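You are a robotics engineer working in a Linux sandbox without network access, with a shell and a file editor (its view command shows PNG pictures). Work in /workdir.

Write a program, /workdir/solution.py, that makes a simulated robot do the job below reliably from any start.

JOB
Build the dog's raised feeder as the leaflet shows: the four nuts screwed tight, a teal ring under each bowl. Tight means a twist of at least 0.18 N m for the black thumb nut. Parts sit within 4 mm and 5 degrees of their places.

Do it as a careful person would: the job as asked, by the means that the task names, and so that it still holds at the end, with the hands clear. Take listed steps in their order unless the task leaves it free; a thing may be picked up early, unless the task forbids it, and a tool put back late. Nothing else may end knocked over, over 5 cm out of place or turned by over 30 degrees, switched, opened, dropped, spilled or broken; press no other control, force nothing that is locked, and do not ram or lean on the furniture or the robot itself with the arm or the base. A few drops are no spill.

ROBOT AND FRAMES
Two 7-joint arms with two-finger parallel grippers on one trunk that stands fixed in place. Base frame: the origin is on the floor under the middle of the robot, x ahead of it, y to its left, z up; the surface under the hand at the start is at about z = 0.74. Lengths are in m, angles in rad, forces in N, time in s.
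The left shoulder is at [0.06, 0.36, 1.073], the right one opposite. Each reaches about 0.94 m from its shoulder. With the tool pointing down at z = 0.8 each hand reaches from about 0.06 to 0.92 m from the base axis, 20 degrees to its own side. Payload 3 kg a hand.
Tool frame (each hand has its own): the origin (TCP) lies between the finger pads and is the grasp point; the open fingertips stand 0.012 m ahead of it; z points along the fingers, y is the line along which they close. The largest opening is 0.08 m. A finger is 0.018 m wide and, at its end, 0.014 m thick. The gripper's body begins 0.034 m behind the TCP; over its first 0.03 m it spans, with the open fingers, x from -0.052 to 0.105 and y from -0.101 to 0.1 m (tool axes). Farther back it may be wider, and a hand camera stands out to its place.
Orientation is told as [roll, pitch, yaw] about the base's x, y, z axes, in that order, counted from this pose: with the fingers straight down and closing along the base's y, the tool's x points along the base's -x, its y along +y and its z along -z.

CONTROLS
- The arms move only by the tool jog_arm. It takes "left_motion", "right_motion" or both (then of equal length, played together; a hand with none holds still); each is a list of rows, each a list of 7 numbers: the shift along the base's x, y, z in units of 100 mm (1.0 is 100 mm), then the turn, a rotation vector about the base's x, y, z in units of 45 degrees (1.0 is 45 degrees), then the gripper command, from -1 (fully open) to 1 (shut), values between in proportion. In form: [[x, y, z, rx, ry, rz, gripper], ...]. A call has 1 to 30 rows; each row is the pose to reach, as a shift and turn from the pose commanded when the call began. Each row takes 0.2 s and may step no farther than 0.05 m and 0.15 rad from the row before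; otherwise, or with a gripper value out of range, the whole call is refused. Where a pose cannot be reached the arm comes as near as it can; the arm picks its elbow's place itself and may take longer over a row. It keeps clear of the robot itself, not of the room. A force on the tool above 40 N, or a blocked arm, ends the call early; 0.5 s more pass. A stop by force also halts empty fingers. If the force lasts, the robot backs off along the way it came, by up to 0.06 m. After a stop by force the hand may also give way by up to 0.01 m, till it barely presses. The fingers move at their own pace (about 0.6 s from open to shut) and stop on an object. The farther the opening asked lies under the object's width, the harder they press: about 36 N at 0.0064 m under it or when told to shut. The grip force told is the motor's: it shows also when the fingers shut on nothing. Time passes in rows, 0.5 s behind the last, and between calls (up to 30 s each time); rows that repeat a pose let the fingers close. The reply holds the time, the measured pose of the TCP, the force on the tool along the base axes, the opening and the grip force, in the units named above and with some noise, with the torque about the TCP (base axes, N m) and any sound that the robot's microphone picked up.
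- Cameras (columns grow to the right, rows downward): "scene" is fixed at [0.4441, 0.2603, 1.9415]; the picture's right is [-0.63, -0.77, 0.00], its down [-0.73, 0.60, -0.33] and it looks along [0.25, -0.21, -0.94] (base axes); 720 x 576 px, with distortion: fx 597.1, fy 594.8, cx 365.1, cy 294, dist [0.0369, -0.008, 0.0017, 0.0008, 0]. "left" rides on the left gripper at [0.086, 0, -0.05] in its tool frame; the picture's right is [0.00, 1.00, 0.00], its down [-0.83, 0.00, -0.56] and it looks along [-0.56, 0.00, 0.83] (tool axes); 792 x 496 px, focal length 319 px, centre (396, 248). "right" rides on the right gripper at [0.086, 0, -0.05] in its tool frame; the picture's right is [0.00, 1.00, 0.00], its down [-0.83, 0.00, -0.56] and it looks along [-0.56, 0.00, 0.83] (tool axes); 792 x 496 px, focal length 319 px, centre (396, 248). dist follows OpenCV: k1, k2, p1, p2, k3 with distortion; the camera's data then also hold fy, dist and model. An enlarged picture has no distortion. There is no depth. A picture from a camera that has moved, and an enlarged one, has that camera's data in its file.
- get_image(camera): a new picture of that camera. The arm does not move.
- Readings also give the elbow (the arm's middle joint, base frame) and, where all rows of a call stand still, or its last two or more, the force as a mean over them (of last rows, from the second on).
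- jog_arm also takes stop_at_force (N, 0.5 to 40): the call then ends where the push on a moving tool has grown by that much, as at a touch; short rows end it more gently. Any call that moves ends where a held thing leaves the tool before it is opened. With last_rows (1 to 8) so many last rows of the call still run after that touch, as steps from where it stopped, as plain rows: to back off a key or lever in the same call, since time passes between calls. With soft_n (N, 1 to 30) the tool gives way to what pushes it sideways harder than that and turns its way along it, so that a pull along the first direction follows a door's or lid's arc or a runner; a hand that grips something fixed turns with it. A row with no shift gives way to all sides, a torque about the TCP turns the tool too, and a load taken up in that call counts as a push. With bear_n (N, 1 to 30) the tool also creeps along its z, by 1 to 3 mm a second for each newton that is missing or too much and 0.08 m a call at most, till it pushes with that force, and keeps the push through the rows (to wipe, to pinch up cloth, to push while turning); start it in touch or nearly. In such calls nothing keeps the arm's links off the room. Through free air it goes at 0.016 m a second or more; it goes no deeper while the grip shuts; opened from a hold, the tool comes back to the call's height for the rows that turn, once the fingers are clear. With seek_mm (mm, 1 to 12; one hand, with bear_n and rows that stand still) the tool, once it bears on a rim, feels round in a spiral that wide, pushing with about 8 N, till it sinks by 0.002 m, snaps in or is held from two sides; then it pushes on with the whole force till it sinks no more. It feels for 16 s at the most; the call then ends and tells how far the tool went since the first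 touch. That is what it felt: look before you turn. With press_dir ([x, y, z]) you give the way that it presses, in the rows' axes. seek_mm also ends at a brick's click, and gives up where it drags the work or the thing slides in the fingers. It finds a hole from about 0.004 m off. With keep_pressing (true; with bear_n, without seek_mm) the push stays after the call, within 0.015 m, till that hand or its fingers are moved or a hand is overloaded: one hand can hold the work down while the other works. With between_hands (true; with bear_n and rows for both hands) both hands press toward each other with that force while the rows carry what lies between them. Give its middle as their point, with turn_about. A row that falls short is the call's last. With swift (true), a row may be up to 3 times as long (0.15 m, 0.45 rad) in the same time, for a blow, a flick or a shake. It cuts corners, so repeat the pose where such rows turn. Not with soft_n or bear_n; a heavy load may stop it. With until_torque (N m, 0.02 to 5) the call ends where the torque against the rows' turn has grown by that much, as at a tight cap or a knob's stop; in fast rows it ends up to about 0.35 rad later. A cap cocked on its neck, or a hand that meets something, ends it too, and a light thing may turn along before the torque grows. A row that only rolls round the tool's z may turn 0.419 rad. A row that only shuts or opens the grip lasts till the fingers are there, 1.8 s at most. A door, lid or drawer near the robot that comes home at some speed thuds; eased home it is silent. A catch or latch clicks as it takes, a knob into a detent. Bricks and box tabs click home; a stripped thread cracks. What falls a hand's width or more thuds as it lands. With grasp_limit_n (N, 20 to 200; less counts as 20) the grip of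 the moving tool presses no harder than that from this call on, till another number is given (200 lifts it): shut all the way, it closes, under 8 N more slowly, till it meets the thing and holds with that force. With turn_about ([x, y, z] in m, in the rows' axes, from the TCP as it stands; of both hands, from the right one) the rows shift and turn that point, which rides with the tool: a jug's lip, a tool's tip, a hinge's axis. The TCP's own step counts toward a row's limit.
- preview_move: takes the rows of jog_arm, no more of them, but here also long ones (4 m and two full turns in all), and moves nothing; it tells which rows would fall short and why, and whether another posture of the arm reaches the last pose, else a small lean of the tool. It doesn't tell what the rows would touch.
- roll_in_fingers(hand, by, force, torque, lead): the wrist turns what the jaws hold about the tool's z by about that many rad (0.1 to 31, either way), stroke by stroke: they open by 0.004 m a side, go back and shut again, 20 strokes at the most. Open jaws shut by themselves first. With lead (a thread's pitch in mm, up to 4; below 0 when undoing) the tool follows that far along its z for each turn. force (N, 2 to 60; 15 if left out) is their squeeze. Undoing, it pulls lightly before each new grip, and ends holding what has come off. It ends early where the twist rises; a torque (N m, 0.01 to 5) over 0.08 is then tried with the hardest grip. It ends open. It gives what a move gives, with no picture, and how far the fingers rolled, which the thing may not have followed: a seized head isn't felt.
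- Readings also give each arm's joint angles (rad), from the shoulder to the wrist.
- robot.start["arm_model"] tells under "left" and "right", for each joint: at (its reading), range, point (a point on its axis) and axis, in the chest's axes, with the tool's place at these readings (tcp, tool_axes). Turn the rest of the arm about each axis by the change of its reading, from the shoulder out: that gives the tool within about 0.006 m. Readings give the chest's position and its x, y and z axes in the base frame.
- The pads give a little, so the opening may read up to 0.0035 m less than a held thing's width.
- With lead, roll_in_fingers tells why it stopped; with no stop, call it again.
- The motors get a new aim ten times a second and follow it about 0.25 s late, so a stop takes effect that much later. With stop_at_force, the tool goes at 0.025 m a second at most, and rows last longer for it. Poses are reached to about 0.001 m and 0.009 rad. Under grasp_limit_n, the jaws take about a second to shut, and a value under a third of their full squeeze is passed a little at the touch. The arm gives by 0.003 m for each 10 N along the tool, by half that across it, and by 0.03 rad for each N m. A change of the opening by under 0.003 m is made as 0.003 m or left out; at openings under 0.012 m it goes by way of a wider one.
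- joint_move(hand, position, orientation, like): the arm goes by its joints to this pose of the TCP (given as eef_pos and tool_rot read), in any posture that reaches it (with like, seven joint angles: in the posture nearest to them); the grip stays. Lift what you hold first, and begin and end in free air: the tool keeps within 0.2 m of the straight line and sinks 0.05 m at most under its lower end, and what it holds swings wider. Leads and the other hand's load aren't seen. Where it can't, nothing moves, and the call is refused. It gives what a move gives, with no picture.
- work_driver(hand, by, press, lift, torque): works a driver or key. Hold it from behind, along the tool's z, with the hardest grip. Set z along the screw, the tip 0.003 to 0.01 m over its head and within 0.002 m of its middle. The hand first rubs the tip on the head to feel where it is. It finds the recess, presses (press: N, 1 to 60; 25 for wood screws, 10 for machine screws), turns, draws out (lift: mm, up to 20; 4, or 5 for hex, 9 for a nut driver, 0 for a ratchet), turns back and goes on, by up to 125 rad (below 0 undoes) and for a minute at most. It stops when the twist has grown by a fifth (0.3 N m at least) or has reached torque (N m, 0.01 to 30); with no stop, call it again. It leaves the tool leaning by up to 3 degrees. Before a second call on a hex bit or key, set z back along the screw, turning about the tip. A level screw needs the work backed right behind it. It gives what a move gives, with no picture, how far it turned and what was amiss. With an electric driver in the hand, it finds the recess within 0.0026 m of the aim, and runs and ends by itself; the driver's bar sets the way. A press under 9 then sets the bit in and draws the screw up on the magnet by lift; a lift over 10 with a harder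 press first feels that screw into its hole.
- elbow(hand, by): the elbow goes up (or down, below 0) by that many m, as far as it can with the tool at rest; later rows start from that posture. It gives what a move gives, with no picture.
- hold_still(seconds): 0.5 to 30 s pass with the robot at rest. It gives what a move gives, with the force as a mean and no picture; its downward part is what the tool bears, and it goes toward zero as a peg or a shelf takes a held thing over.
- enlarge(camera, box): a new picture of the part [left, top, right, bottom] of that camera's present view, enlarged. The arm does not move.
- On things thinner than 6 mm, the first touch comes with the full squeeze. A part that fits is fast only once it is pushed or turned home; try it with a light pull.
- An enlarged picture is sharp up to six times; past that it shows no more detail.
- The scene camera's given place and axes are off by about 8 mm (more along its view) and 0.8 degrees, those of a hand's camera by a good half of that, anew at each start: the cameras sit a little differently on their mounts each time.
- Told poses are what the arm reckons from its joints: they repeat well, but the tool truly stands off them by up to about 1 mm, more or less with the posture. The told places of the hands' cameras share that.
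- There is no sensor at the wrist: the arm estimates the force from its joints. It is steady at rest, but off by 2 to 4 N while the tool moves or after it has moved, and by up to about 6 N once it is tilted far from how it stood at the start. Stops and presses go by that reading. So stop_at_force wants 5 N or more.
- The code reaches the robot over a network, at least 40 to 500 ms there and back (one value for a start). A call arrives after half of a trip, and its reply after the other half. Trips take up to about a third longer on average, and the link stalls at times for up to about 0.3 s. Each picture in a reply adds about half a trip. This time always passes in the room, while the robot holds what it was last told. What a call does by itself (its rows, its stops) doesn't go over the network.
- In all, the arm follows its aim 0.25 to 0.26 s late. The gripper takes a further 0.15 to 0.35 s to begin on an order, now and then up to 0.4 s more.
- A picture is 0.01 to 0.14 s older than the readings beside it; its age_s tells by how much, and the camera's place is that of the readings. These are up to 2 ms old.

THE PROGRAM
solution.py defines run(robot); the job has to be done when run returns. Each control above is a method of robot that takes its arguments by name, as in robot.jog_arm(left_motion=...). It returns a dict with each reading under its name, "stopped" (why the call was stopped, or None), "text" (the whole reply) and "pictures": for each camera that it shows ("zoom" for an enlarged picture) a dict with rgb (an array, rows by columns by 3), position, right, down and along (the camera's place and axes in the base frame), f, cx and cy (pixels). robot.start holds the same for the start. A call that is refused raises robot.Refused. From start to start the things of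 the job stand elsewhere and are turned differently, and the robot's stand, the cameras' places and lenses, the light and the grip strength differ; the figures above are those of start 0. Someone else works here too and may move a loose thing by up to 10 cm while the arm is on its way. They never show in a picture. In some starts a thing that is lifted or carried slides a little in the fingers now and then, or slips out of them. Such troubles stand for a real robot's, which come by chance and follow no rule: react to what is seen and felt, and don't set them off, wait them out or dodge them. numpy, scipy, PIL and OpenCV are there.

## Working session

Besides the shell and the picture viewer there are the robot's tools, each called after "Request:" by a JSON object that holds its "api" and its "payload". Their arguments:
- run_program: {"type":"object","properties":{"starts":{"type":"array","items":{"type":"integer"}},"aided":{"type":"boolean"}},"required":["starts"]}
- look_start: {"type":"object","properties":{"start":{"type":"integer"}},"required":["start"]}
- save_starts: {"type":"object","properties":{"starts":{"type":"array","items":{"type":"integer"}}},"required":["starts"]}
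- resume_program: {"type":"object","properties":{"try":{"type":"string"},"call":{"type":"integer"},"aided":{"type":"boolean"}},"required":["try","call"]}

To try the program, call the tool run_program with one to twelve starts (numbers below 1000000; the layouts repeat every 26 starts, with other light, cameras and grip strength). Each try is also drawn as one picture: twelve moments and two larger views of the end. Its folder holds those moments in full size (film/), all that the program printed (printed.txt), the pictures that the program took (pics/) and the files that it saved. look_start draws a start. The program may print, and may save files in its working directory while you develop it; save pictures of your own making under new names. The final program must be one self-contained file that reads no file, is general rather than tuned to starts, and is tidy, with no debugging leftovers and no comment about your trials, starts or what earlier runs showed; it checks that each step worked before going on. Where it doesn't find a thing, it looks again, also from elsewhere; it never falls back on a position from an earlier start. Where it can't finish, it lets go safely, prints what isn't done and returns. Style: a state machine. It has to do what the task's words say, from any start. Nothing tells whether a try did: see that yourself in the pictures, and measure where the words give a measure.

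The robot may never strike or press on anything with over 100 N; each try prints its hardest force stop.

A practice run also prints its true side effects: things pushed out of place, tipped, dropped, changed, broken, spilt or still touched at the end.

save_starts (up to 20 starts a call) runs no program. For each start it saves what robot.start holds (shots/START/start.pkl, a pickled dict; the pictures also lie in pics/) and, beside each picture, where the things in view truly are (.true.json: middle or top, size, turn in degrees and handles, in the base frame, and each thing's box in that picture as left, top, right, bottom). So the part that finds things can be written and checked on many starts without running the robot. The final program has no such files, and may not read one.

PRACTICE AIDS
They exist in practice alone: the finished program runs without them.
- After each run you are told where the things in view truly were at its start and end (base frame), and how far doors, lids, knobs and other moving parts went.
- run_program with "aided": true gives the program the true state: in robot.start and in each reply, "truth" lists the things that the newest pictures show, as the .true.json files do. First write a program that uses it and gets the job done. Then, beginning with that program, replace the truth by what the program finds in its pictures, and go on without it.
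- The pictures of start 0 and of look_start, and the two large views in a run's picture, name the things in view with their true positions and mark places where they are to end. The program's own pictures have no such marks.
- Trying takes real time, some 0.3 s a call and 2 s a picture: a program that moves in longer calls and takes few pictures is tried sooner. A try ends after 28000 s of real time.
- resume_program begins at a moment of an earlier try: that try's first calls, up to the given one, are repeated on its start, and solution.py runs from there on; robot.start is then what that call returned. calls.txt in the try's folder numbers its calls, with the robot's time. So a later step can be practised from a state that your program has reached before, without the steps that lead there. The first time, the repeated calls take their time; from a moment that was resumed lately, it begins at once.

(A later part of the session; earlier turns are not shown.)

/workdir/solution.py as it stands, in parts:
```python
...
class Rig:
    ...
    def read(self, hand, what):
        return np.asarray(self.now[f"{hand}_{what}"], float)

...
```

Request:
{"api": "run_program", "payload": {"starts": [209,210,214,218,222,225,227,229,231,233]}}

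```text
start 209: the program ran to its end; ended at 1458 s after 487 calls; force stops 0; side effects: none; picture: runs/033_start209/film.png
truly, at the start (base frame, m): feeder base middle [0.765, 0.085, 0.8], turned -90.0 degrees; feeder top middle [0.763, 0.483, 0.767], turned 0.0 degrees; white leg middle [0.903, 0.35, 0.783], turned -180.0 degrees; white leg middle [0.858, 0.315, 0.783], turned 180.0 degrees; white leg middle [0.813, 0.35, 0.783], turned 180.0 degrees; white leg middle [0.74, 0.353, 0.783], turned -178.0 degrees; teal ring middle [0.65, -0.215, 0.755], turned 96.0 degrees; small steel bowl middle [0.872, -0.199, 0.772], turned 95.0 degrees; teal ring middle [0.622, -0.455, 0.753], turned -44.0 degrees; small steel bowl middle [0.821, -0.355, 0.772], turned 96.0 degrees; black thumb nut middle [0.622, 0.25, 0.75], turned -106.0 degrees; black thumb nut middle [0.556, 0.091, 0.75], turned -70.0 degrees; black thumb nut middle [0.608, 0.177, 0.75], turned -161.0 degrees; black thumb nut middle [0.593, 0.347, 0.758], turned 40.0 degrees; grey bowl board middle [0.736, -0.285, 0.744], turned -84.0 degrees
truly, at the end (base frame, m): feeder base middle [0.724, 0.089, 0.8], turned -90.0 degrees; feeder top middle [0.723, 0.09, 0.836], turned 90.0 degrees; white leg middle [0.795, 0.248, 0.796], turned 136.0 degrees; white leg middle [0.653, -0.071, 0.796], turned 161.0 degrees; white leg middle [0.794, -0.071, 0.796], turned -172.0 degrees; white leg middle [0.654, 0.249, 0.796], turned 162.0 degrees; teal ring middle [0.724, 0.168, 0.836], turned 127.0 degrees; small steel bowl middle [0.726, 0.168, 0.822], turned 119.0 degrees; teal ring middle [0.723, 0.013, 0.836], turned 13.0 degrees; small steel bowl middle [0.722, 0.013, 0.822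], turned 125.0 degrees; black thumb nut middle [0.794, -0.071, 0.851], turned 138.0 degrees; black thumb nut middle [0.794, 0.249, 0.851], turned -90.0 degrees; black thumb nut middle [0.654, -0.071, 0.851], turned 150.0 degrees; black thumb nut middle [0.654, 0.249, 0.851], turned 12.0 degrees
carry: stopped in row 3 (left hand): the held thing left the tool; the commanded pose is now the measured one
fetch: stopped in row 9 (left hand): the held thing left the tool; the commanded pose is now the measured one

start 210: the program ran to its end; ended at 1504 s after 480 calls; force stops 0; side effects: none; picture: runs/033_start210/film.png
truly, at the start (base frame, m): feeder base middle [0.765, 0.035, 0.8], turned -90.0 degrees; feeder top middle [0.763, 0.433, 0.767], turned 0.0 degrees; white leg middle [0.903, 0.3, 0.783], turned -180.0 degrees; white leg middle [0.621, 0.184, 0.775], turned 66.0 degrees; white leg middle [0.589, 0.118, 0.775], turned 95.0 degrees; white leg middle [0.596, 0.304, 0.783], turned 68.0 degrees; teal ring middle [0.671, -0.264, 0.755], turned 87.0 degrees; small steel bowl middle [0.872, -0.271, 0.772], turned -109.0 degrees; teal ring middle [0.637, -0.438, 0.755], turned 167.0 degrees; small steel bowl middle [0.879, -0.495, 0.772], turned 154.0 degrees; black thumb nut middle [0.609, 0.066, 0.75], turned 35.0 degrees; black thumb nut middle [0.605, 0.006, 0.75], turned -175.0 degrees; black thumb nut middle [0.643, 0.3, 0.758], turned 180.0 degrees; black thumb nut middle [0.709, 0.305, 0.758], turned -109.0 degrees; grey bowl board middle [0.745, -0.346, 0.744], turned -93.0 degrees
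truly, at the end (base frame, m): feeder base middle [0.726, 0.042, 0.8], turned -93.0 degrees; feeder top middle [0.726, 0.043, 0.836], turned 87.0 degrees; white leg middle [0.804, 0.199, 0.796], turned 157.0 degrees; white leg middle [0.789, -0.121, 0.796], turned 34.0 degrees; white leg middle [0.648, -0.114, 0.796], turned 71.0 degrees; teal ring middle [0.731, 0.122, 0.836], turned 153.0 degrees; small steel bowl middle [0.732, 0.122, 0.822], turned -81.0 degrees; teal ring middle [0.722, -0.036, 0.836], turned -169.0 degrees; small steel bowl middle [0.722, -0.034, 0.822], turned 180.0 degrees; black thumb nut middle [0.788, -0.121, 0.851], turned 28.0 degrees; black thumb nut middle [0.649, -0.114, 0.851], turned 127.0 degrees; black thumb nut middle [0.663, 0.205, 0.851], turned 149.0 degrees; black thumb nut middle [0.803, 0.199, 0.851], turned -112.0 degrees
fetch: stopped in row 5 (left hand): the held thing left the tool; the commanded pose is now the measured one
tighten: the top is not where it was
release: the ring does not sit in its place

start 214: the program ran to its end; ended at 1760 s after 488 calls; force stops 0; side effects: none; picture: runs/033_start214/film.png
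truly, at the start (base frame, m): feeder base middle [0.765, 0.085, 0.8], turned -90.0 degrees; feeder top middle [0.762, 0.495, 0.767], turned -1.0 degrees; white leg middle [0.901, 0.361, 0.783], turned 179.0 degrees; white leg middle [0.626, 0.368, 0.783], turned -175.0 degrees; white leg middle [0.587, 0.256, 0.775], turned -164.0 degrees; white leg middle [0.61, 0.112, 0.775], turned -49.0 degrees; teal ring middle [0.667, -0.197, 0.755], turned 90.0 degrees; small steel bowl middle [0.823, -0.197, 0.772], turned 90.0 degrees; teal ring middle [0.611, -0.403, 0.753], turned 118.0 degrees; small steel bowl middle [0.889, -0.375, 0.772], turned -149.0 degrees; black thumb nut middle [0.929, 0.22, 0.75], turned -8.0 degrees; black thumb nut middle [0.604, 0.2, 0.75], turned 136.0 degrees; black thumb nut middle [0.628, 0.017, 0.75], turned -124.0 degrees; black thumb nut middle [0.582, 0.306, 0.758], turned -180.0 degrees; grey bowl board middle [0.745, -0.275, 0.744], turned -90.0 degrees; grey parts board middle [0.761, 0.447, 0.751], turned -1.0 degrees
truly, at the end (base frame, m): feeder base middle [0.72, 0.089, 0.8], turned -91.0 degrees; feeder top middle [0.72, 0.09, 0.836], turned 89.0 degrees; white leg middle [0.793, 0.248, 0.796], turned 5.0 degrees; white leg middle [0.789, -0.071, 0.796], turned 163.0 degrees; white leg middle [0.648, -0.069, 0.796], turned -59.0 degrees; teal ring middle [0.72, 0.169, 0.836], turned 120.0 degrees; small steel bowl middle [0.718, 0.012, 0.822], turned 129.0 degrees; teal ring middle [0.717, 0.011, 0.836], turned 176.0 degrees; small steel bowl middle [0.721, 0.168, 0.822], turned -108.0 degrees; black thumb nut middle [0.648, -0.069, 0.851], turned 130.0 degrees; black thumb nut middle [0.788, -0.072, 0.851], turned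 75.0 degrees; black thumb nut middle [0.793, 0.248, 0.851], turned -147.0 degrees
fetch: stopped in row 10 (left hand): the held thing left the tool; the commanded pose is now the measured one
release: the top is not where it was

start 218: the program ran to its end; ended at 1635 s after 473 calls; force stops 0; side effects: none; picture: runs/033_start218/film.png
truly, at the start (base frame, m): feeder base middle [0.765, 0.085, 0.8], turned -90.0 degrees; feeder top middle [0.753, 0.497, 0.767], turned 4.0 degrees; white leg middle [0.902, 0.375, 0.783], turned -176.0 degrees; white leg middle [0.86, 0.337, 0.783], turned -176.0 degrees; white leg middle [0.937, 0.32, 0.783], turned 156.0 degrees; white leg middle [0.622, 0.258, 0.775], turned 156.0 degrees; teal ring middle [0.665, -0.206, 0.755], turned 91.0 degrees; small steel bowl middle [0.854, -0.2, 0.772], turned -88.0 degrees; teal ring middle [0.608, -0.4, 0.754], turned 136.0 degrees; small steel bowl middle [0.829, -0.418, 0.772], turned 176.0 degrees; black thumb nut middle [0.672, 0.369, 0.758], turned -1.0 degrees; black thumb nut middle [0.587, 0.099, 0.75], turned 97.0 degrees; black thumb nut middle [0.604, 0.365, 0.758], turned -115.0 degrees; black thumb nut middle [0.629, 0.172, 0.75], turned 116.0 degrees; grey bowl board middle [0.744, -0.283, 0.744], turned -89.0 degrees; grey parts board middle [0.756, 0.45, 0.751], turned 4.0 degrees
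truly, at the end (base frame, m): feeder base middle [0.718, 0.1, 0.8], turned -94.0 degrees; feeder top middle [0.718, 0.101, 0.836], turned 86.0 degrees; white leg middle [0.638, -0.056, 0.796], turned 122.0 degrees; white leg middle [0.778, -0.064, 0.796], turned 130.0 degrees; teal ring middle [0.723, 0.179, 0.836], turned 122.0 degrees; small steel bowl middle [0.723, 0.179, 0.822], turned -62.0 degrees; teal ring middle [0.714, 0.023, 0.836], turned -169.0 degrees; small steel bowl middle [0.714, 0.023, 0.822], turned -147.0 degrees; black thumb nut middle [0.778, -0.064, 0.851], turned 102.0 degrees; black thumb nut middle [0.799, 0.255, 0.851], turned -97.0 degrees; black thumb nut middle [0.638, -0.055, 0.851], turned 69.0 degrees
tighten: the top is not where it was
fetch: stopped in row 6 (right hand): the held thing left the tool; the commanded pose is now the measured one

start 222: the program ran to its end; ended at 1512 s after 489 calls; force stops 0; side effects: none; picture: runs/033_start222/film.png
truly, at the start (base frame, m): feeder base middle [0.815, 0.085, 0.8], turned -90.0 degrees; feeder top middle [0.813, 0.483, 0.767], turned 0.0 degrees; white leg middle [0.953, 0.35, 0.783], turned 180.0 degrees; white leg middle [0.818, 0.356, 0.783], turned -173.0 degrees; white leg middle [0.863, 0.35, 0.783], turned 180.0 degrees; white leg middle [0.628, 0.079, 0.775], turned -28.0 degrees; teal ring middle [0.669, -0.21, 0.755], turned 28.0 degrees; small steel bowl middle [0.873, -0.197, 0.772], turned 90.0 degrees; teal ring middle [0.698, -0.415, 0.755], turned -174.0 degrees; small steel bowl middle [0.896, -0.442, 0.771], turned 9.0 degrees; black thumb nut middle [0.751, 0.359, 0.758], turned -143.0 degrees; black thumb nut middle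 [0.607, 0.317, 0.75], turned 76.0 degrees; black thumb nut middle [0.693, 0.35, 0.758], turned 180.0 degrees; black thumb nut middle [0.659, 0.163, 0.75], turned -41.0 degrees; grey bowl board middle [0.795, -0.275, 0.744], turned -90.0 degrees
truly, at the end (base frame, m): feeder base middle [0.726, 0.077, 0.8], turned -90.0 degrees; feeder top middle [0.725, 0.076, 0.836], turned 90.0 degrees; white leg middle [0.796, 0.237, 0.796], turned 130.0 degrees; white leg middle [0.656, 0.236, 0.796], turned 176.0 degrees; white leg middle [0.656, -0.082, 0.796], turned 162.0 degrees; white leg middle [0.796, -0.083, 0.796], turned -51.0 degrees; teal ring middle [0.726, 0.153, 0.836], turned 67.0 degrees; small steel bowl middle [0.726, 0.152, 0.822], turned 97.0 degrees; teal ring middle [0.726, -0.002, 0.836], turned -147.0 degrees; small steel bowl middle [0.728, -0.002, 0.822], turned 28.0 degrees; black thumb nut middle [0.656, -0.083, 0.851], turned 164.0 degrees; black thumb nut middle [0.796, 0.237, 0.851], turned 45.0 degrees; black thumb nut middle [0.656, 0.237, 0.851], turned 166.0 degrees; black thumb nut middle [0.796, -0.083, 0.851], turned -80.0 degrees
fetch: stopped in row 4 (left hand): the held thing left the tool; the commanded pose is now the measured one
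fetch: stopped in row 5 (left hand): the held thing left the tool; the commanded pose is now the measured one
fetch: stopped in row 7 (left hand): the held thing left the tool; the commanded pose is now the measured one

start 225: the program ran to its end; ended at 1513 s after 438 calls; force stops 0; side effects: none; picture: runs/033_start225/film.png
truly, at the start (base frame, m): feeder base middle [0.765, 0.085, 0.8], turned -90.0 degrees; feeder top middle [0.763, 0.483, 0.767], turned 0.0 degrees; white leg middle [0.903, 0.35, 0.783], turned -180.0 degrees; white leg middle [0.626, 0.209, 0.775], turned 123.0 degrees; white leg middle [0.954, 0.249, 0.775], turned -40.0 degrees; white leg middle [0.571, 0.263, 0.775], turned -177.0 degrees; teal ring middle [0.649, -0.183, 0.755], turned 89.0 degrees; small steel bowl middle [0.823, -0.197, 0.772], turned 90.0 degrees; teal ring middle [0.612, -0.37, 0.755], turned 175.0 degrees; small steel bowl middle [0.872, -0.409, 0.772], turned -116.0 degrees; black thumb nut middle [0.63, 0.085, 0.75], turned -8.0 degrees; black thumb nut middle [0.573, 0.083, 0.75], turned -92.0 degrees; black thumb nut middle [0.844, 0.356, 0.758], turned -91.0 degrees; black thumb nut middle [0.592, 0.134, 0.75], turned -176.0 degrees; grey bowl board middle [0.745, -0.275, 0.744], turned -90.0 degrees; grey parts board middle [0.763, 0.435, 0.751], turned 0.0 degrees
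truly, at the end (base frame, m): feeder base middle [0.725, 0.083, 0.8], turned -90.0 degrees; feeder top middle [0.725, 0.083, 0.836], turned 90.0 degrees; white leg middle [0.795, 0.243, 0.796], turned 160.0 degrees; white leg middle [0.655, -0.077, 0.796], turned 104.0 degrees; white leg middle [0.795, -0.076, 0.796], turned -76.0 degrees; white leg middle [0.654, 0.243, 0.796], turned -177.0 degrees; teal ring middle [0.722, 0.161, 0.836], turned 119.0 degrees; small steel bowl middle [0.726, 0.004, 0.822], turned 130.0 degrees; teal ring middle [0.725, 0.004, 0.836], turned -155.0 degrees; small steel bowl middle [0.724, 0.161, 0.822], turned -65.0 degrees; black thumb nut middle [0.654, 0.243, 0.851], turned -48.0 degrees; black thumb nut middle [0.655, -0.077, 0.851], turned -104.0 degrees; black thumb nut middle [0.794, 0.244, 0.851], turned -140.0 degrees; black thumb nut middle [0.795, -0.076, 0.851], turned -175.0 degrees
fetch: the leg is not where it was

start 227: the program ran to its end; ended at 2013 s after 477 calls; force stops 0; side effects: none; picture: runs/033_start227/film.png
truly, at the start (base frame, m): feeder base middle [0.765, 0.085, 0.8], turned -90.0 degrees; feeder top middle [0.763, 0.483, 0.767], turned 0.0 degrees; white leg middle [0.89, 0.348, 0.783], turned -174.0 degrees; white leg middle [0.602, 0.238, 0.775], turned -162.0 degrees; white leg middle [0.916, 0.24, 0.775], turned -122.0 degrees; white leg middle [0.626, 0.131, 0.775], turned -90.0 degrees; teal ring middle [0.613, -0.228, 0.755], turned -122.0 degrees; small steel bowl middle [0.823, -0.197, 0.772], turned 90.0 degrees; teal ring middle [0.613, -0.435, 0.753], turned -149.0 degrees; small steel bowl middle [0.818, -0.397, 0.772], turned -175.0 degrees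; black thumb nut middle [0.6, 0.08, 0.75], turned -127.0 degrees; black thumb nut middle [0.549, 0.302, 0.753], turned 106.0 degrees; black thumb nut middle [0.792, 0.356, 0.758], turned 66.0 degrees; black thumb nut middle [0.543, 0.126, 0.75], turned -62.0 degrees; grey bowl board middle [0.745, -0.275, 0.744], turned -90.0 degrees; grey parts board middle [0.763, 0.435, 0.751], turned 0.0 degrees
truly, at the end (base frame, m): feeder base middle [0.725, 0.094, 0.8], turned -93.0 degrees; feeder top middle [0.725, 0.095, 0.836], turned 87.0 degrees; white leg middle [0.647, -0.063, 0.796], turned 133.0 degrees; white leg middle [0.662, 0.256, 0.796], turned -167.0 degrees; white leg middle [0.788, -0.069, 0.796], turned -113.0 degrees; teal ring middle [0.728, 0.173, 0.836], turned -55.0 degrees; small steel bowl middle [0.729, 0.173, 0.822], turned 117.0 degrees; teal ring middle [0.722, 0.015, 0.836], turned -98.0 degrees; small steel bowl middle [0.721, 0.016, 0.822], turned -149.0 degrees; black thumb nut middle [0.787, -0.069, 0.851], turned -133.0 degrees; black thumb nut middle [0.647, -0.063, 0.851], turned -50.0 degrees; black thumb nut middle [0.662, 0.257, 0.851], turned 63.0 degrees; black thumb nut middle [0.802, 0.25, 0.851], turned -69.0 degrees
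tighten: the nut stopped 1 mm over its place at 0.0 N m
tighten: it found no way there; nothing moved

start 229: the program ran to its end; ended at 1507 s after 444 calls; force stops 1, the hardest at 40 N; side effects: none; picture: runs/033_start229/film.png
truly, at the start (base frame, m): feeder base middle [0.765, 0.085, 0.8], turned -90.0 degrees; feeder top middle [0.763, 0.483, 0.767], turned 0.0 degrees; white leg middle [0.903, 0.35, 0.783], turned 180.0 degrees; white leg middle [0.618, 0.305, 0.783], turned -29.0 degrees; white leg middle [0.701, 0.345, 0.783], turned -94.0 degrees; white leg middle [0.768, 0.315, 0.783], turned 180.0 degrees; teal ring middle [0.675, -0.246, 0.755], turned -91.0 degrees; small steel bowl middle [0.853, -0.2, 0.772], turned 69.0 degrees; teal ring middle [0.665, -0.432, 0.755], turned -160.0 degrees; small steel bowl middle [0.877, -0.406, 0.772], turned 34.0 degrees; black thumb nut middle [0.609, 0.15, 0.75], turned -67.0 degrees; black thumb nut middle [0.609, 0.23, 0.75], turned 143.0 degrees; black thumb nut middle [0.6, 0.082, 0.75], turned 75.0 degrees; black thumb nut middle [0.555, 0.292, 0.75], turned -101.0 degrees; grey bowl board middle [0.741, -0.269, 0.744], turned -90.0 degrees
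truly, at the end (base frame, m): feeder base middle [0.724, 0.083, 0.8], turned -90.0 degrees; feeder top middle [0.724, 0.083, 0.836], turned 90.0 degrees; white leg middle [0.794, 0.243, 0.796], turned 161.0 degrees; white leg middle [0.795, -0.077, 0.796], turned -40.0 degrees; white leg middle [0.654, -0.078, 0.796], turned 150.0 degrees; teal ring middle [0.723, 0.16, 0.836], turned -26.0 degrees; small steel bowl middle [0.722, 0.16, 0.822], turned 89.0 degrees; teal ring middle [0.726, 0.004, 0.836], turned -127.0 degrees; small steel bowl middle [0.725, 0.005, 0.822], turned 64.0 degrees; black thumb nut middle [0.653, 0.242, 0.851], turned -74.0 degrees; black thumb nut middle [0.654, -0.078, 0.851], turned 120.0 degrees; black thumb nut middle [0.794, -0.077, 0.851], turned 55.0 degrees; black thumb nut middle [0.793, 0.243, 0.851], turned -137.0 degrees

start 231: the program ran to its end; ended at 1471 s after 415 calls; force stops 0; side effects: none; picture: runs/033_start231/film.png
truly, at the start (base frame, m): feeder base middle [0.765, 0.185, 0.8], turned -90.0 degrees; feeder top middle [0.775, 0.588, 0.767], turned -1.0 degrees; white leg middle [0.913, 0.453, 0.783], turned 179.0 degrees; white leg middle [0.552, 0.149, 0.775], turned -100.0 degrees; white leg middle [0.823, 0.454, 0.783], turned 179.0 degrees; white leg middle [0.628, 0.328, 0.775], turned -24.0 degrees; teal ring middle [0.656, -0.123, 0.755], turned 90.0 degrees; small steel bowl middle [0.834, -0.118, 0.772], turned 11.0 degrees; teal ring middle [0.656, -0.279, 0.755], turned 90.0 degrees; small steel bowl middle [0.844, -0.322, 0.772], turned 108.0 degrees; black thumb nut middle [0.733, 0.456, 0.758], turned 179.0 degrees; black thumb nut middle [0.556, 0.448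, 0.75], turned -14.0 degrees; black thumb nut middle [0.598, 0.21, 0.75], turned -41.0 degrees; black thumb nut middle [0.636, 0.458, 0.758], turned 74.0 degrees; grey bowl board middle [0.734, -0.201, 0.744], turned -90.0 degrees
truly, at the end (base frame, m): feeder base middle [0.705, 0.192, 0.8], turned -91.0 degrees; feeder top middle [0.704, 0.193, 0.836], turned 89.0 degrees; white leg middle [0.773, 0.031, 0.796], turned 151.0 degrees; white leg middle [0.632, 0.033, 0.796], turned 151.0 degrees; teal ring middle [0.705, 0.271, 0.836], turned 121.0 degrees; small steel bowl middle [0.706, 0.269, 0.822], turned 55.0 degrees; teal ring middle [0.705, 0.115, 0.836], turned 139.0 degrees; small steel bowl middle [0.706, 0.116, 0.822], turned 138.0 degrees; black thumb nut middle [0.773, 0.031, 0.851], turned -180.0 degrees; black thumb nut middle [0.637, 0.353, 0.851], turned -42.0 degrees; black thumb nut middle [0.777, 0.351, 0.851], turned -71.0 degrees; black thumb nut middle [0.633, 0.033, 0.851], turned 55.0 degrees

start 233: the program ran to its end; ended at 1703 s after 474 calls; force stops 1, the hardest at 46 N; side effects: none; picture: runs/033_start233/film.png
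truly, at the start (base frame, m): feeder base middle [0.765, 0.085, 0.8], turned -90.0 degrees; feeder top middle [0.74, 0.502, 0.767], turned -1.0 degrees; white leg middle [0.875, 0.379, 0.783], turned -159.0 degrees; white leg middle [0.923, 0.242, 0.775], turned -55.0 degrees; white leg middle [0.787, 0.368, 0.783], turned 179.0 degrees; white leg middle [0.621, 0.104, 0.775], turned 68.0 degrees; teal ring middle [0.667, -0.197, 0.755], turned 90.0 degrees; small steel bowl middle [0.823, -0.197, 0.772], turned 90.0 degrees; teal ring middle [0.634, -0.44, 0.753], turned -77.0 degrees; small steel bowl middle [0.842, -0.386, 0.772], turned -27.0 degrees; black thumb nut middle [0.616, 0.194, 0.75], turned -49.0 degrees; black thumb nut middle [0.918, 0.323, 0.758], turned -20.0 degrees; black thumb nut middle [0.624, 0.253, 0.75], turned -167.0 degrees; black thumb nut middle [0.585, 0.374, 0.758], turned 179.0 degrees; grey bowl board middle [0.745, -0.275, 0.744], turned -90.0 degrees; grey parts board middle [0.739, 0.454, 0.751], turned -1.0 degrees
truly, at the end (base frame, m): feeder base middle [0.714, 0.081, 0.8], turned -88.0 degrees; feeder top middle [0.714, 0.082, 0.836], turned 92.0 degrees; white leg middle [0.649, -0.08, 0.796], turned 164.0 degrees; white leg middle [0.78, 0.244, 0.796], turned -54.0 degrees; white leg middle [0.64, 0.239, 0.796], turned 172.0 degrees; white leg middle [0.789, -0.076, 0.796], turned 52.0 degrees; teal ring middle [0.711, 0.161, 0.836], turned 111.0 degrees; small steel bowl middle [0.709, 0.16, 0.822], turned 113.0 degrees; teal ring middle [0.716, 0.005, 0.836], turned -39.0 degrees; small steel bowl middle [0.716, 0.006, 0.822], turned 15.0 degrees; black thumb nut middle [0.65, -0.081, 0.851], turned -11.0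 degrees; black thumb nut middle [0.789, -0.076, 0.851], turned -51.0 degrees; black thumb nut middle [0.779, 0.243, 0.851], turned 143.0 degrees; grey parts board middle [0.739, 0.454, 0.751], turned -1.0 degrees
tighten: the top is not where it was
```

```bash
cd /workdir; cmp solution.py dev/final_031.py && echo same; ls runs/033_start214/film; python - <<'E'
import cv2,glob,numpy as np,json
ims=[]
for r in sorted(glob.glob('runs/033_*')):
    F=sorted(glob.glob(r+'/pics/*_left.png'))[-4:]; G=sorted(glob.glob(r+'/pics/*_right.png'))[-4:]
    a=cv2.imread(F[1])[60:400,120:700]; b=cv2.imread(G[2])[40:380,212:792]
    im=np.hstack([a,b]); cv2.putText(im,r[-3:],(5,28),0,1,(0,255,255),2); ims.append(cv2.resize(im,None,fx=.85,fy=.85,interpolation=cv2.INTER_AREA))
cv2.imwrite('dev/s1.png',np.vstack([np.hstack(ims[i:i+2]) for i in range(0,10,2)]))
E
```

```text
same
00_0s.png
01_70s.png
02_98s.png
03_145s.png
04_206s.png
05_287s.png
06_358s.png
07_588s.png
08_945s.png
09_1319s.png
10_1568s.png
11_1760s.png
```

View /workdir/dev/s1.png

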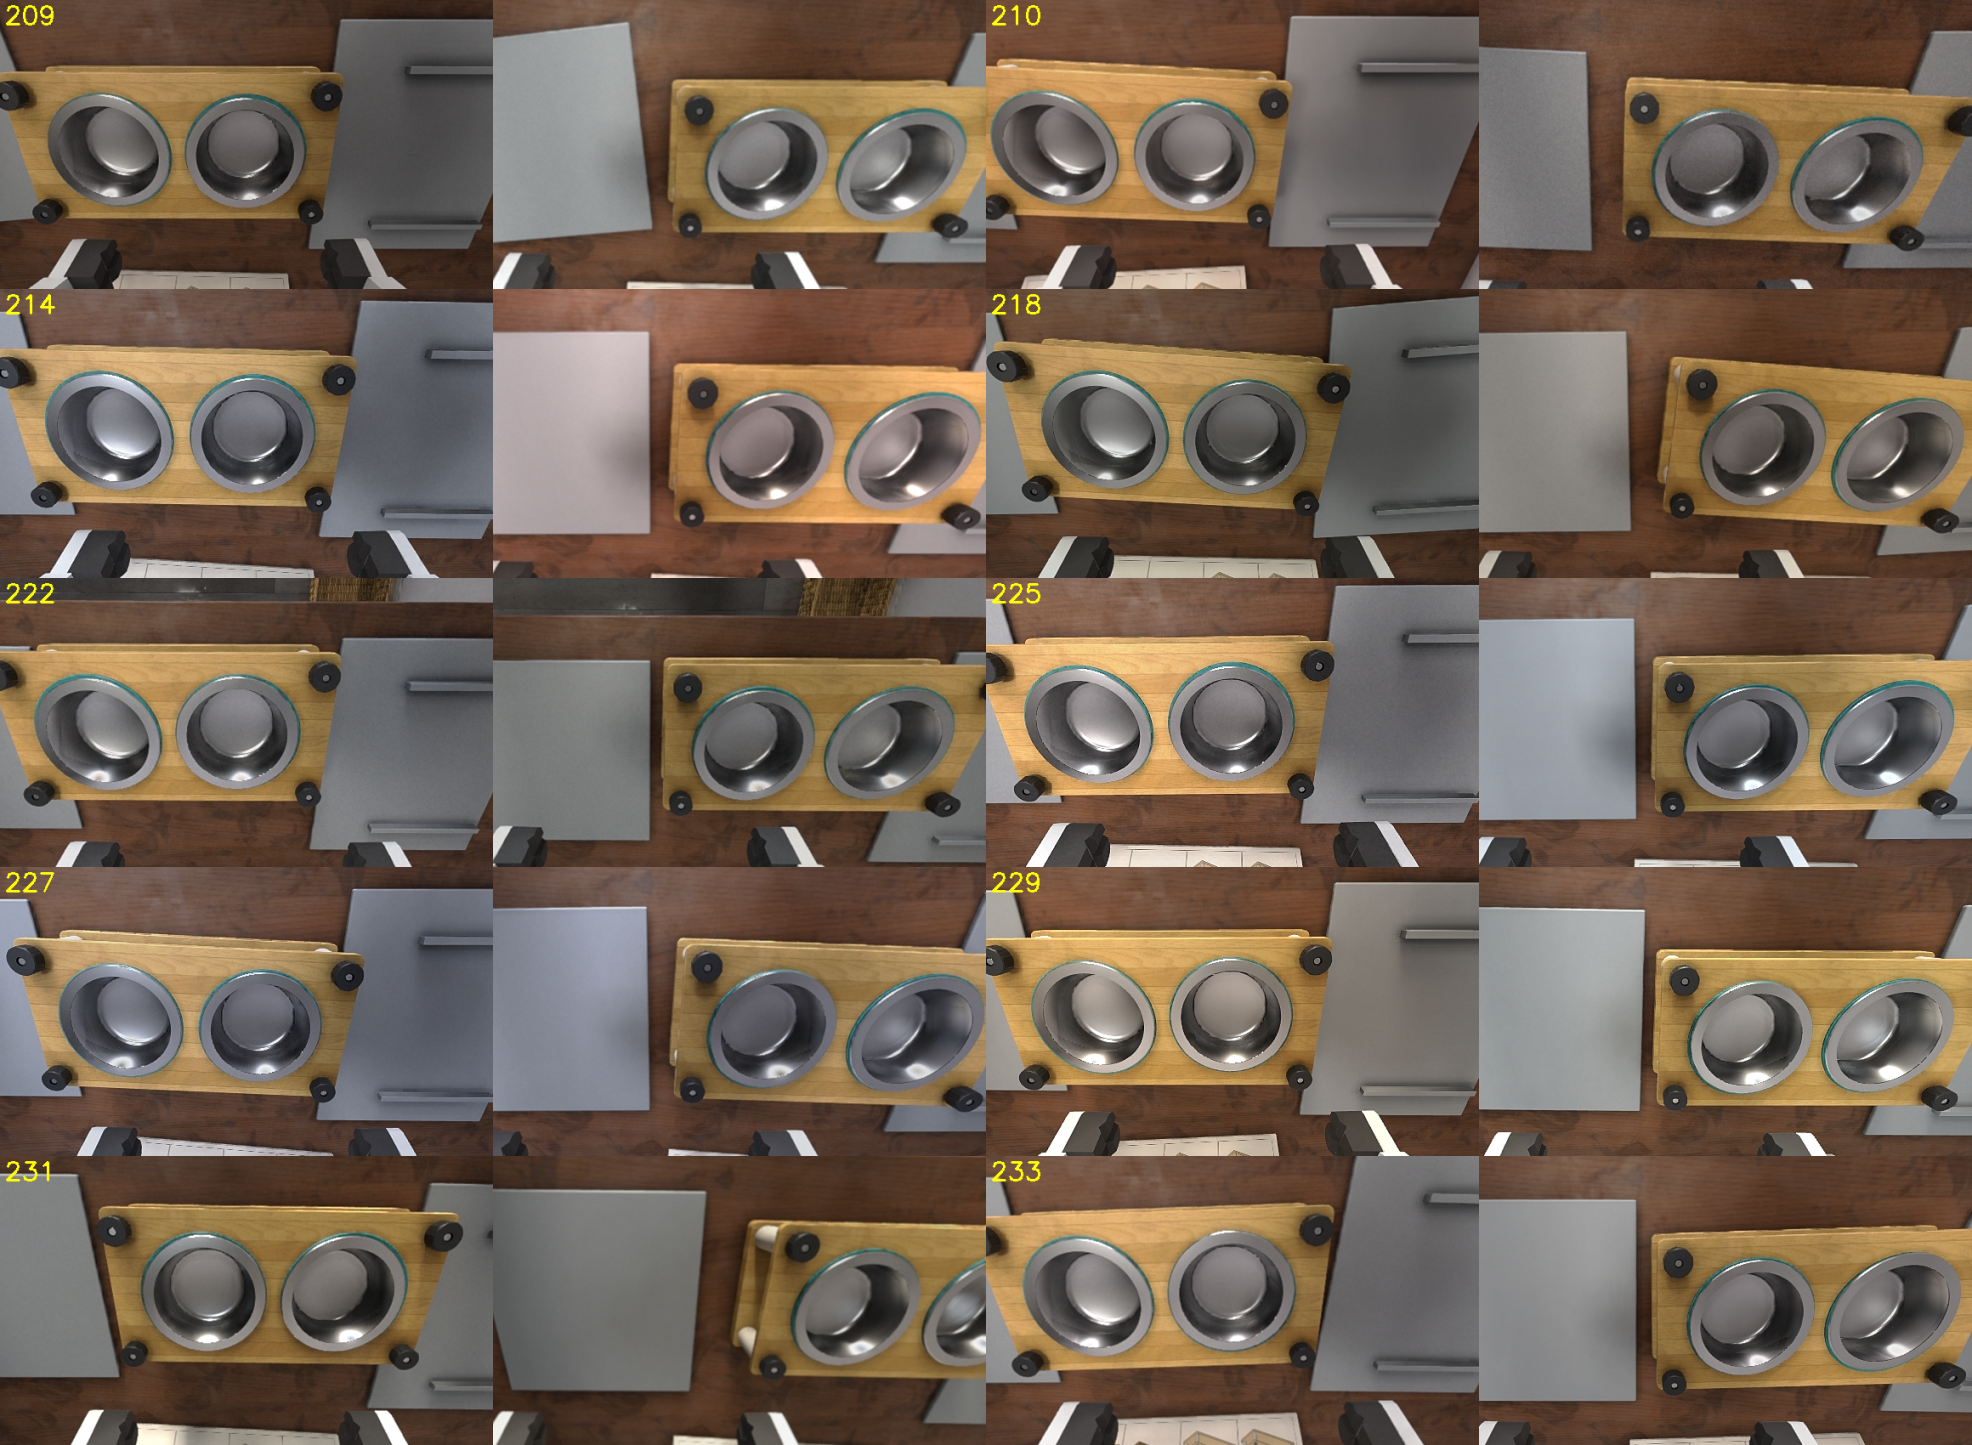

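```bash
cd /workdir; python - <<'E'
import numpy as np,cv2,glob
# top (x,y,yaw), rings, bowls from the runs' true end states
T={209:((.723,.09,90),[(.724,.168),(.723,.013),(.726,.168),(.722,.013)]),
210:((.726,.043,87),[(.731,.122),(.722,-.036),(.732,.122),(.722,-.034)]),
214:((.72,.09,89),[(.72,.169),(.717,.011),(.721,.168),(.718,.012)]),
218:((.718,.101,86),[(.723,.179),(.714,.023),(.723,.179),(.714,.023)]),
222:((.725,.076,90),[(.726,.153),(.726,-.002),(.726,.152),(.728,-.002)]),
225:((.725,.083,90),[(.722,.161),(.725,.004),(.724,.161),(.726,.004)]),
227:((.725,.095,87),[(.728,.173),(.722,.015),(.729,.173),(.721,.016)]),
229:((.724,.083,90),[(.723,.16),(.726,.004),(.722,.16),(.725,.005)]),
231:((.704,.193,89),[(.705,.271),(.705,.115),(.706,.269),(.706,.116)]),
233:((.714,.082,92),[(.711,.161),(.716,.005),(.709,.16),(.716,.006)])}
for s,((x,y,a),P) in T.items():
    u=np.array([np.cos(np.radians(a)),np.sin(np.radians(a))])*.078
    print(s,[round(1e3*min(np.linalg.norm(np.array(p)-(x,y)-k*u) for k in(1,-1)),1) for p in P])
ims=[]
for r in sorted(glob.glob('runs/033_*')):
    im=cv2.imread(sorted(glob.glob(r+'/film/*.png'))[-1]); im=cv2.resize(im,(480,384),interpolation=cv2.INTER_AREA); cv2.putText(im,r[-3:],(5,28),0,1,(0,255,255),2); ims.append(im)
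ims+=[0*ims[0]]*2
cv2.imwrite('dev/s1.png',np.vstack([np.hstack(ims[i:i+4]) for i in (0,4,8)]))
for n in (229,233,231):
    L=[l.split() for l in open(f'runs/033_start{n}/calls.txt')]
    s=''.join({'jog_arm':'j','get_image':'G','enlarge':'e','roll_in_fingers':'R','joint_move':'J'}[l[3]] for l in L)
    i=s.rindex('Gee',0,s.rindex('Gee',0,s.index('R'))); j=s.index('G',i+1)
    print(n,'top: calls',i+1,'to',j+1,[round(float(L[k][1])-float(L[k-1][1]),1) for k in range(i+3,j)])
E
python -m pyflakes solution.py; grep -n "#" solution.py | grep -v "# ------" | cut -c1-130; grep -n -i "open(\|pickle\|truth\|debug\|trial\|print(" solution.py
```

```text
209 [np.float64(1.0), np.float64(1.0), np.float64(3.0), np.float64(1.4)]
210 [np.float64(1.4), np.float64(1.1), np.float64(2.2), np.float64(0.9)]
214 [np.float64(1.7), np.float64(1.9), np.float64(0.4), np.float64(0.6)]
218 [np.float64(0.5), np.float64(1.5), np.float64(0.5), np.float64(1.5)]
222 [np.float64(1.4), np.float64(1.0), np.float64(2.2), np.float64(3.0)]
225 [np.float64(3.0), np.float64(1.0), np.float64(1.0), np.float64(1.4)]
227 [np.float64(1.1), np.float64(2.4), np.float64(0.1), np.float64(1.1)]
229 [np.float64(1.4), np.float64(2.2), np.float64(2.2), np.float64(1.0)]
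231 [np.float64(0.4), np.float64(2.4), np.float64(2.1), np.float64(3.5)]
233 [np.float64(1.1), np.float64(1.2), np.float64(2.3), np.float64(2.1)]
229 top: calls 170 to 182 [1.5, 1.4, 2.7, 2.0, 3.9, 1.1, 3.9, 1.7, 1.9]
233 top: calls 170 to 180 [1.8, 1.4, 2.9, 2.2, 4.1, 2.3, 2.1]
231 top: calls 147 to 158 [2.5, 1.5, 2.9, 1.8, 4.7, 4.1, 2.4, 2.0]
174:# One finger, from the middle of its pad: the edges that its camera sees, and the room it takes.
202:# The tests that a material passes: weights of red, blue, brightness, colourfulness and 1.
479:    body: np.ndarray      # corners of a hull round it
480:    stances: np.ndarray   # the poses in which it can rest on level ground at the origin
481:    step: float           # of the search grid
482:    sure: float           # the match that counts as found
483:    hollow: tuple = (0, -1)  # the distance of its round openings from the middle, and their radius
484:    seats: list = ()      # where it belongs, in the base's frame
485:    twins: np.ndarray = None  # the turns that leave it looking the same
487:    width: float = 0.0    # between the shut jaws
488:    opening: float = 0.0  # of the jaws to take it and to let it go
489:    drop: float = 0.0     # it is let go this far above its seat
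546:FAINT = 0.25  # the match that counts for the top over the base, and for a nut tinted by the top's light
751:    seat: int = None  # which of its kind's seats it is in
752:    tries: int = 0    # how often a nut has been screwed
895:MIDDLE = 0.74  # between the table's near edge and the end of the reach
905:    pick: np.ndarray    # the tool's pose
906:    hold: np.ndarray    # the part's pose in the tool's frame
907:    put: np.ndarray     # the tool's pose
924:    spoiled: list = field(default_factory=list)  # poses of the tool that led to trouble
925:    walls: list = field(default_factory=list)    # as columns
1431:TWIST, LEAST_TWIST = 0.35, 0.26  # N m; well over the 0.18 asked for, as the wrist only estimates it
1432:NUT_TOP = 0.861  # of a nut that is screwed down
1443:# Where the left and the right hand look from: at first, then from nearer, then from the sides.
1733:        looks_past = plan.put[2, 0] < -0.2  # the camera is on the low side of the hand
1482:                print(f"{state.name.lower()}: {trouble}")
1488:            print("Not done:", item)
1596:            print(f"Not found: {bench.missing(kind)} {kind.name}(s)")
python3.13: No module named pyflakes
```

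View /workdir/dev/s1.png

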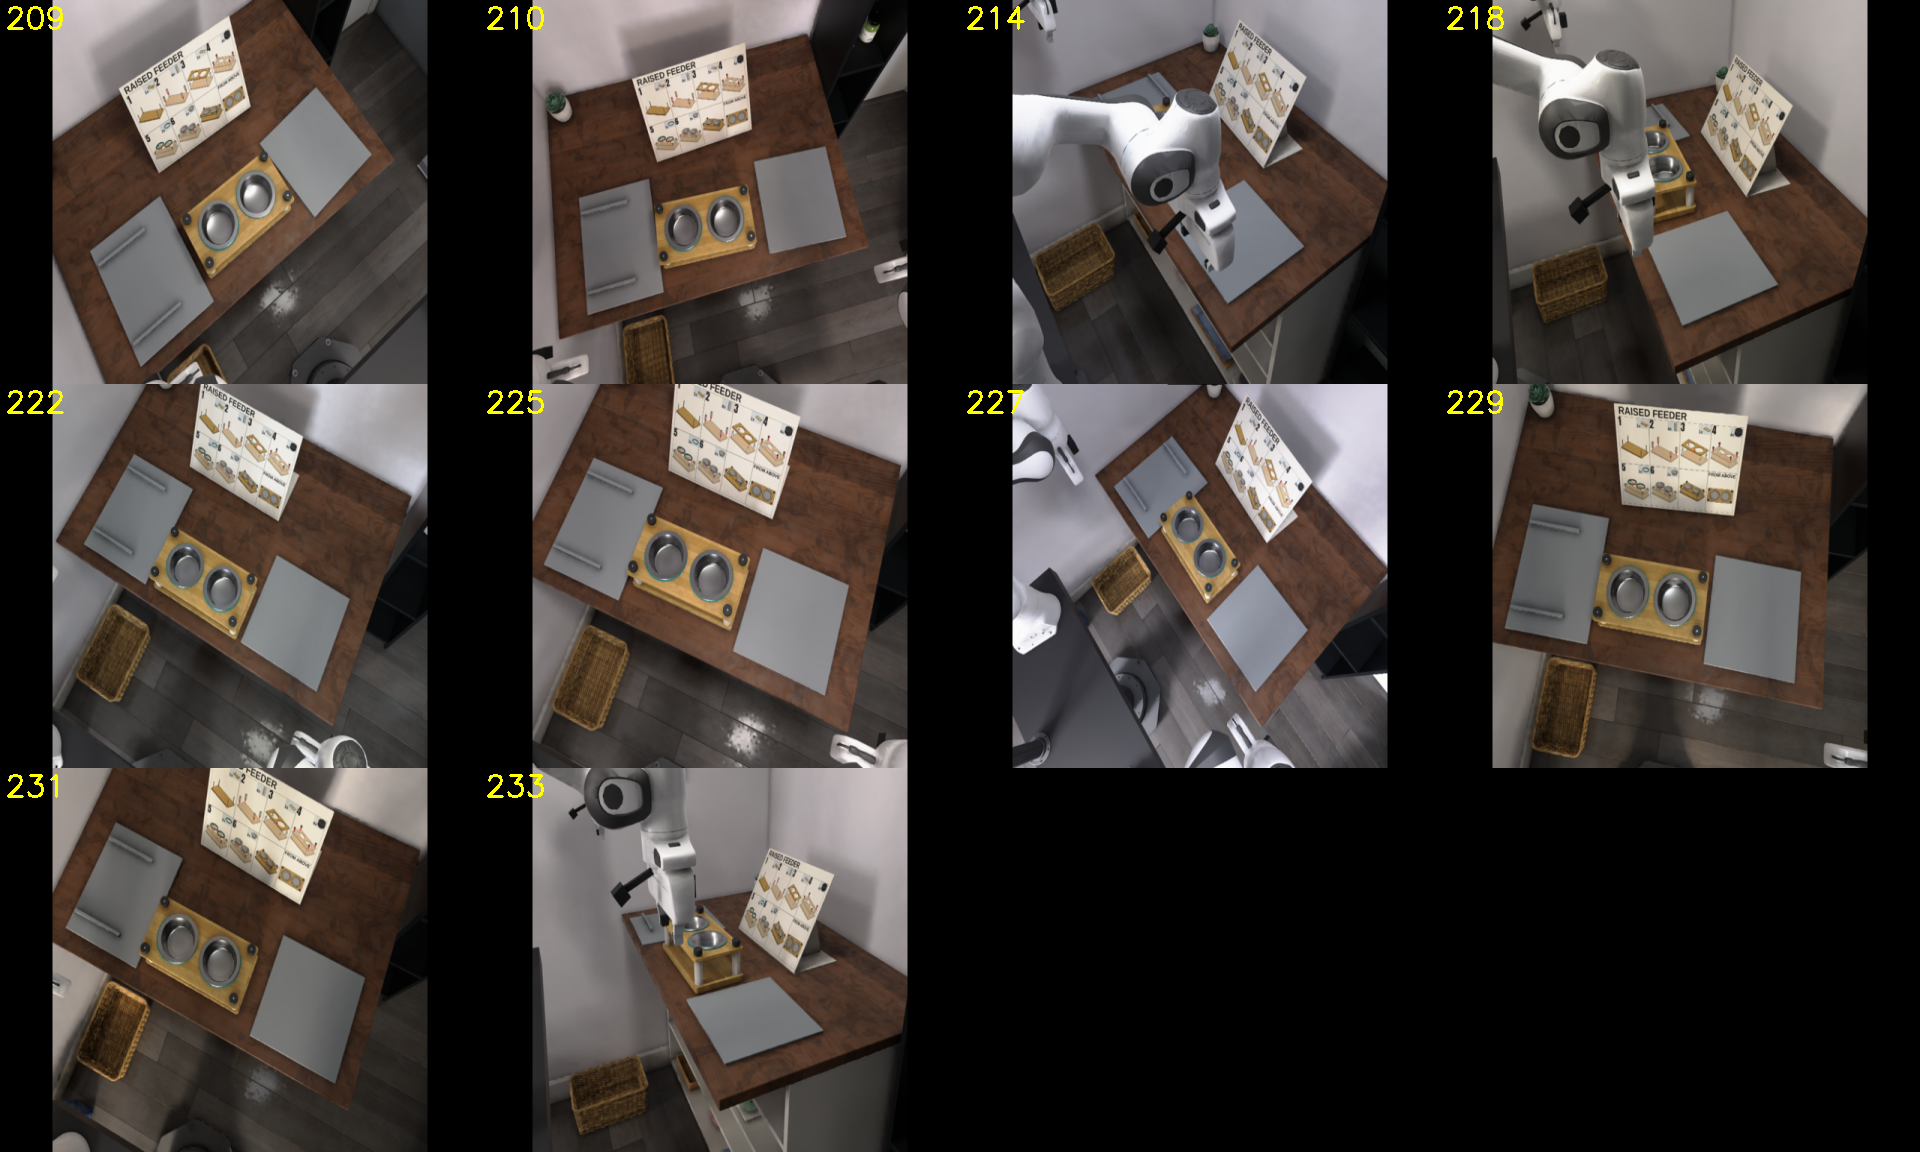

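```bash
cd /workdir && cmp solution.py dev/final_031.py && echo same && python3 -c "import ast;ast.parse(open('solution.py').read());print('parses')" && wc -l solution.py
```

```text
same
parses
1799 solution.py
```

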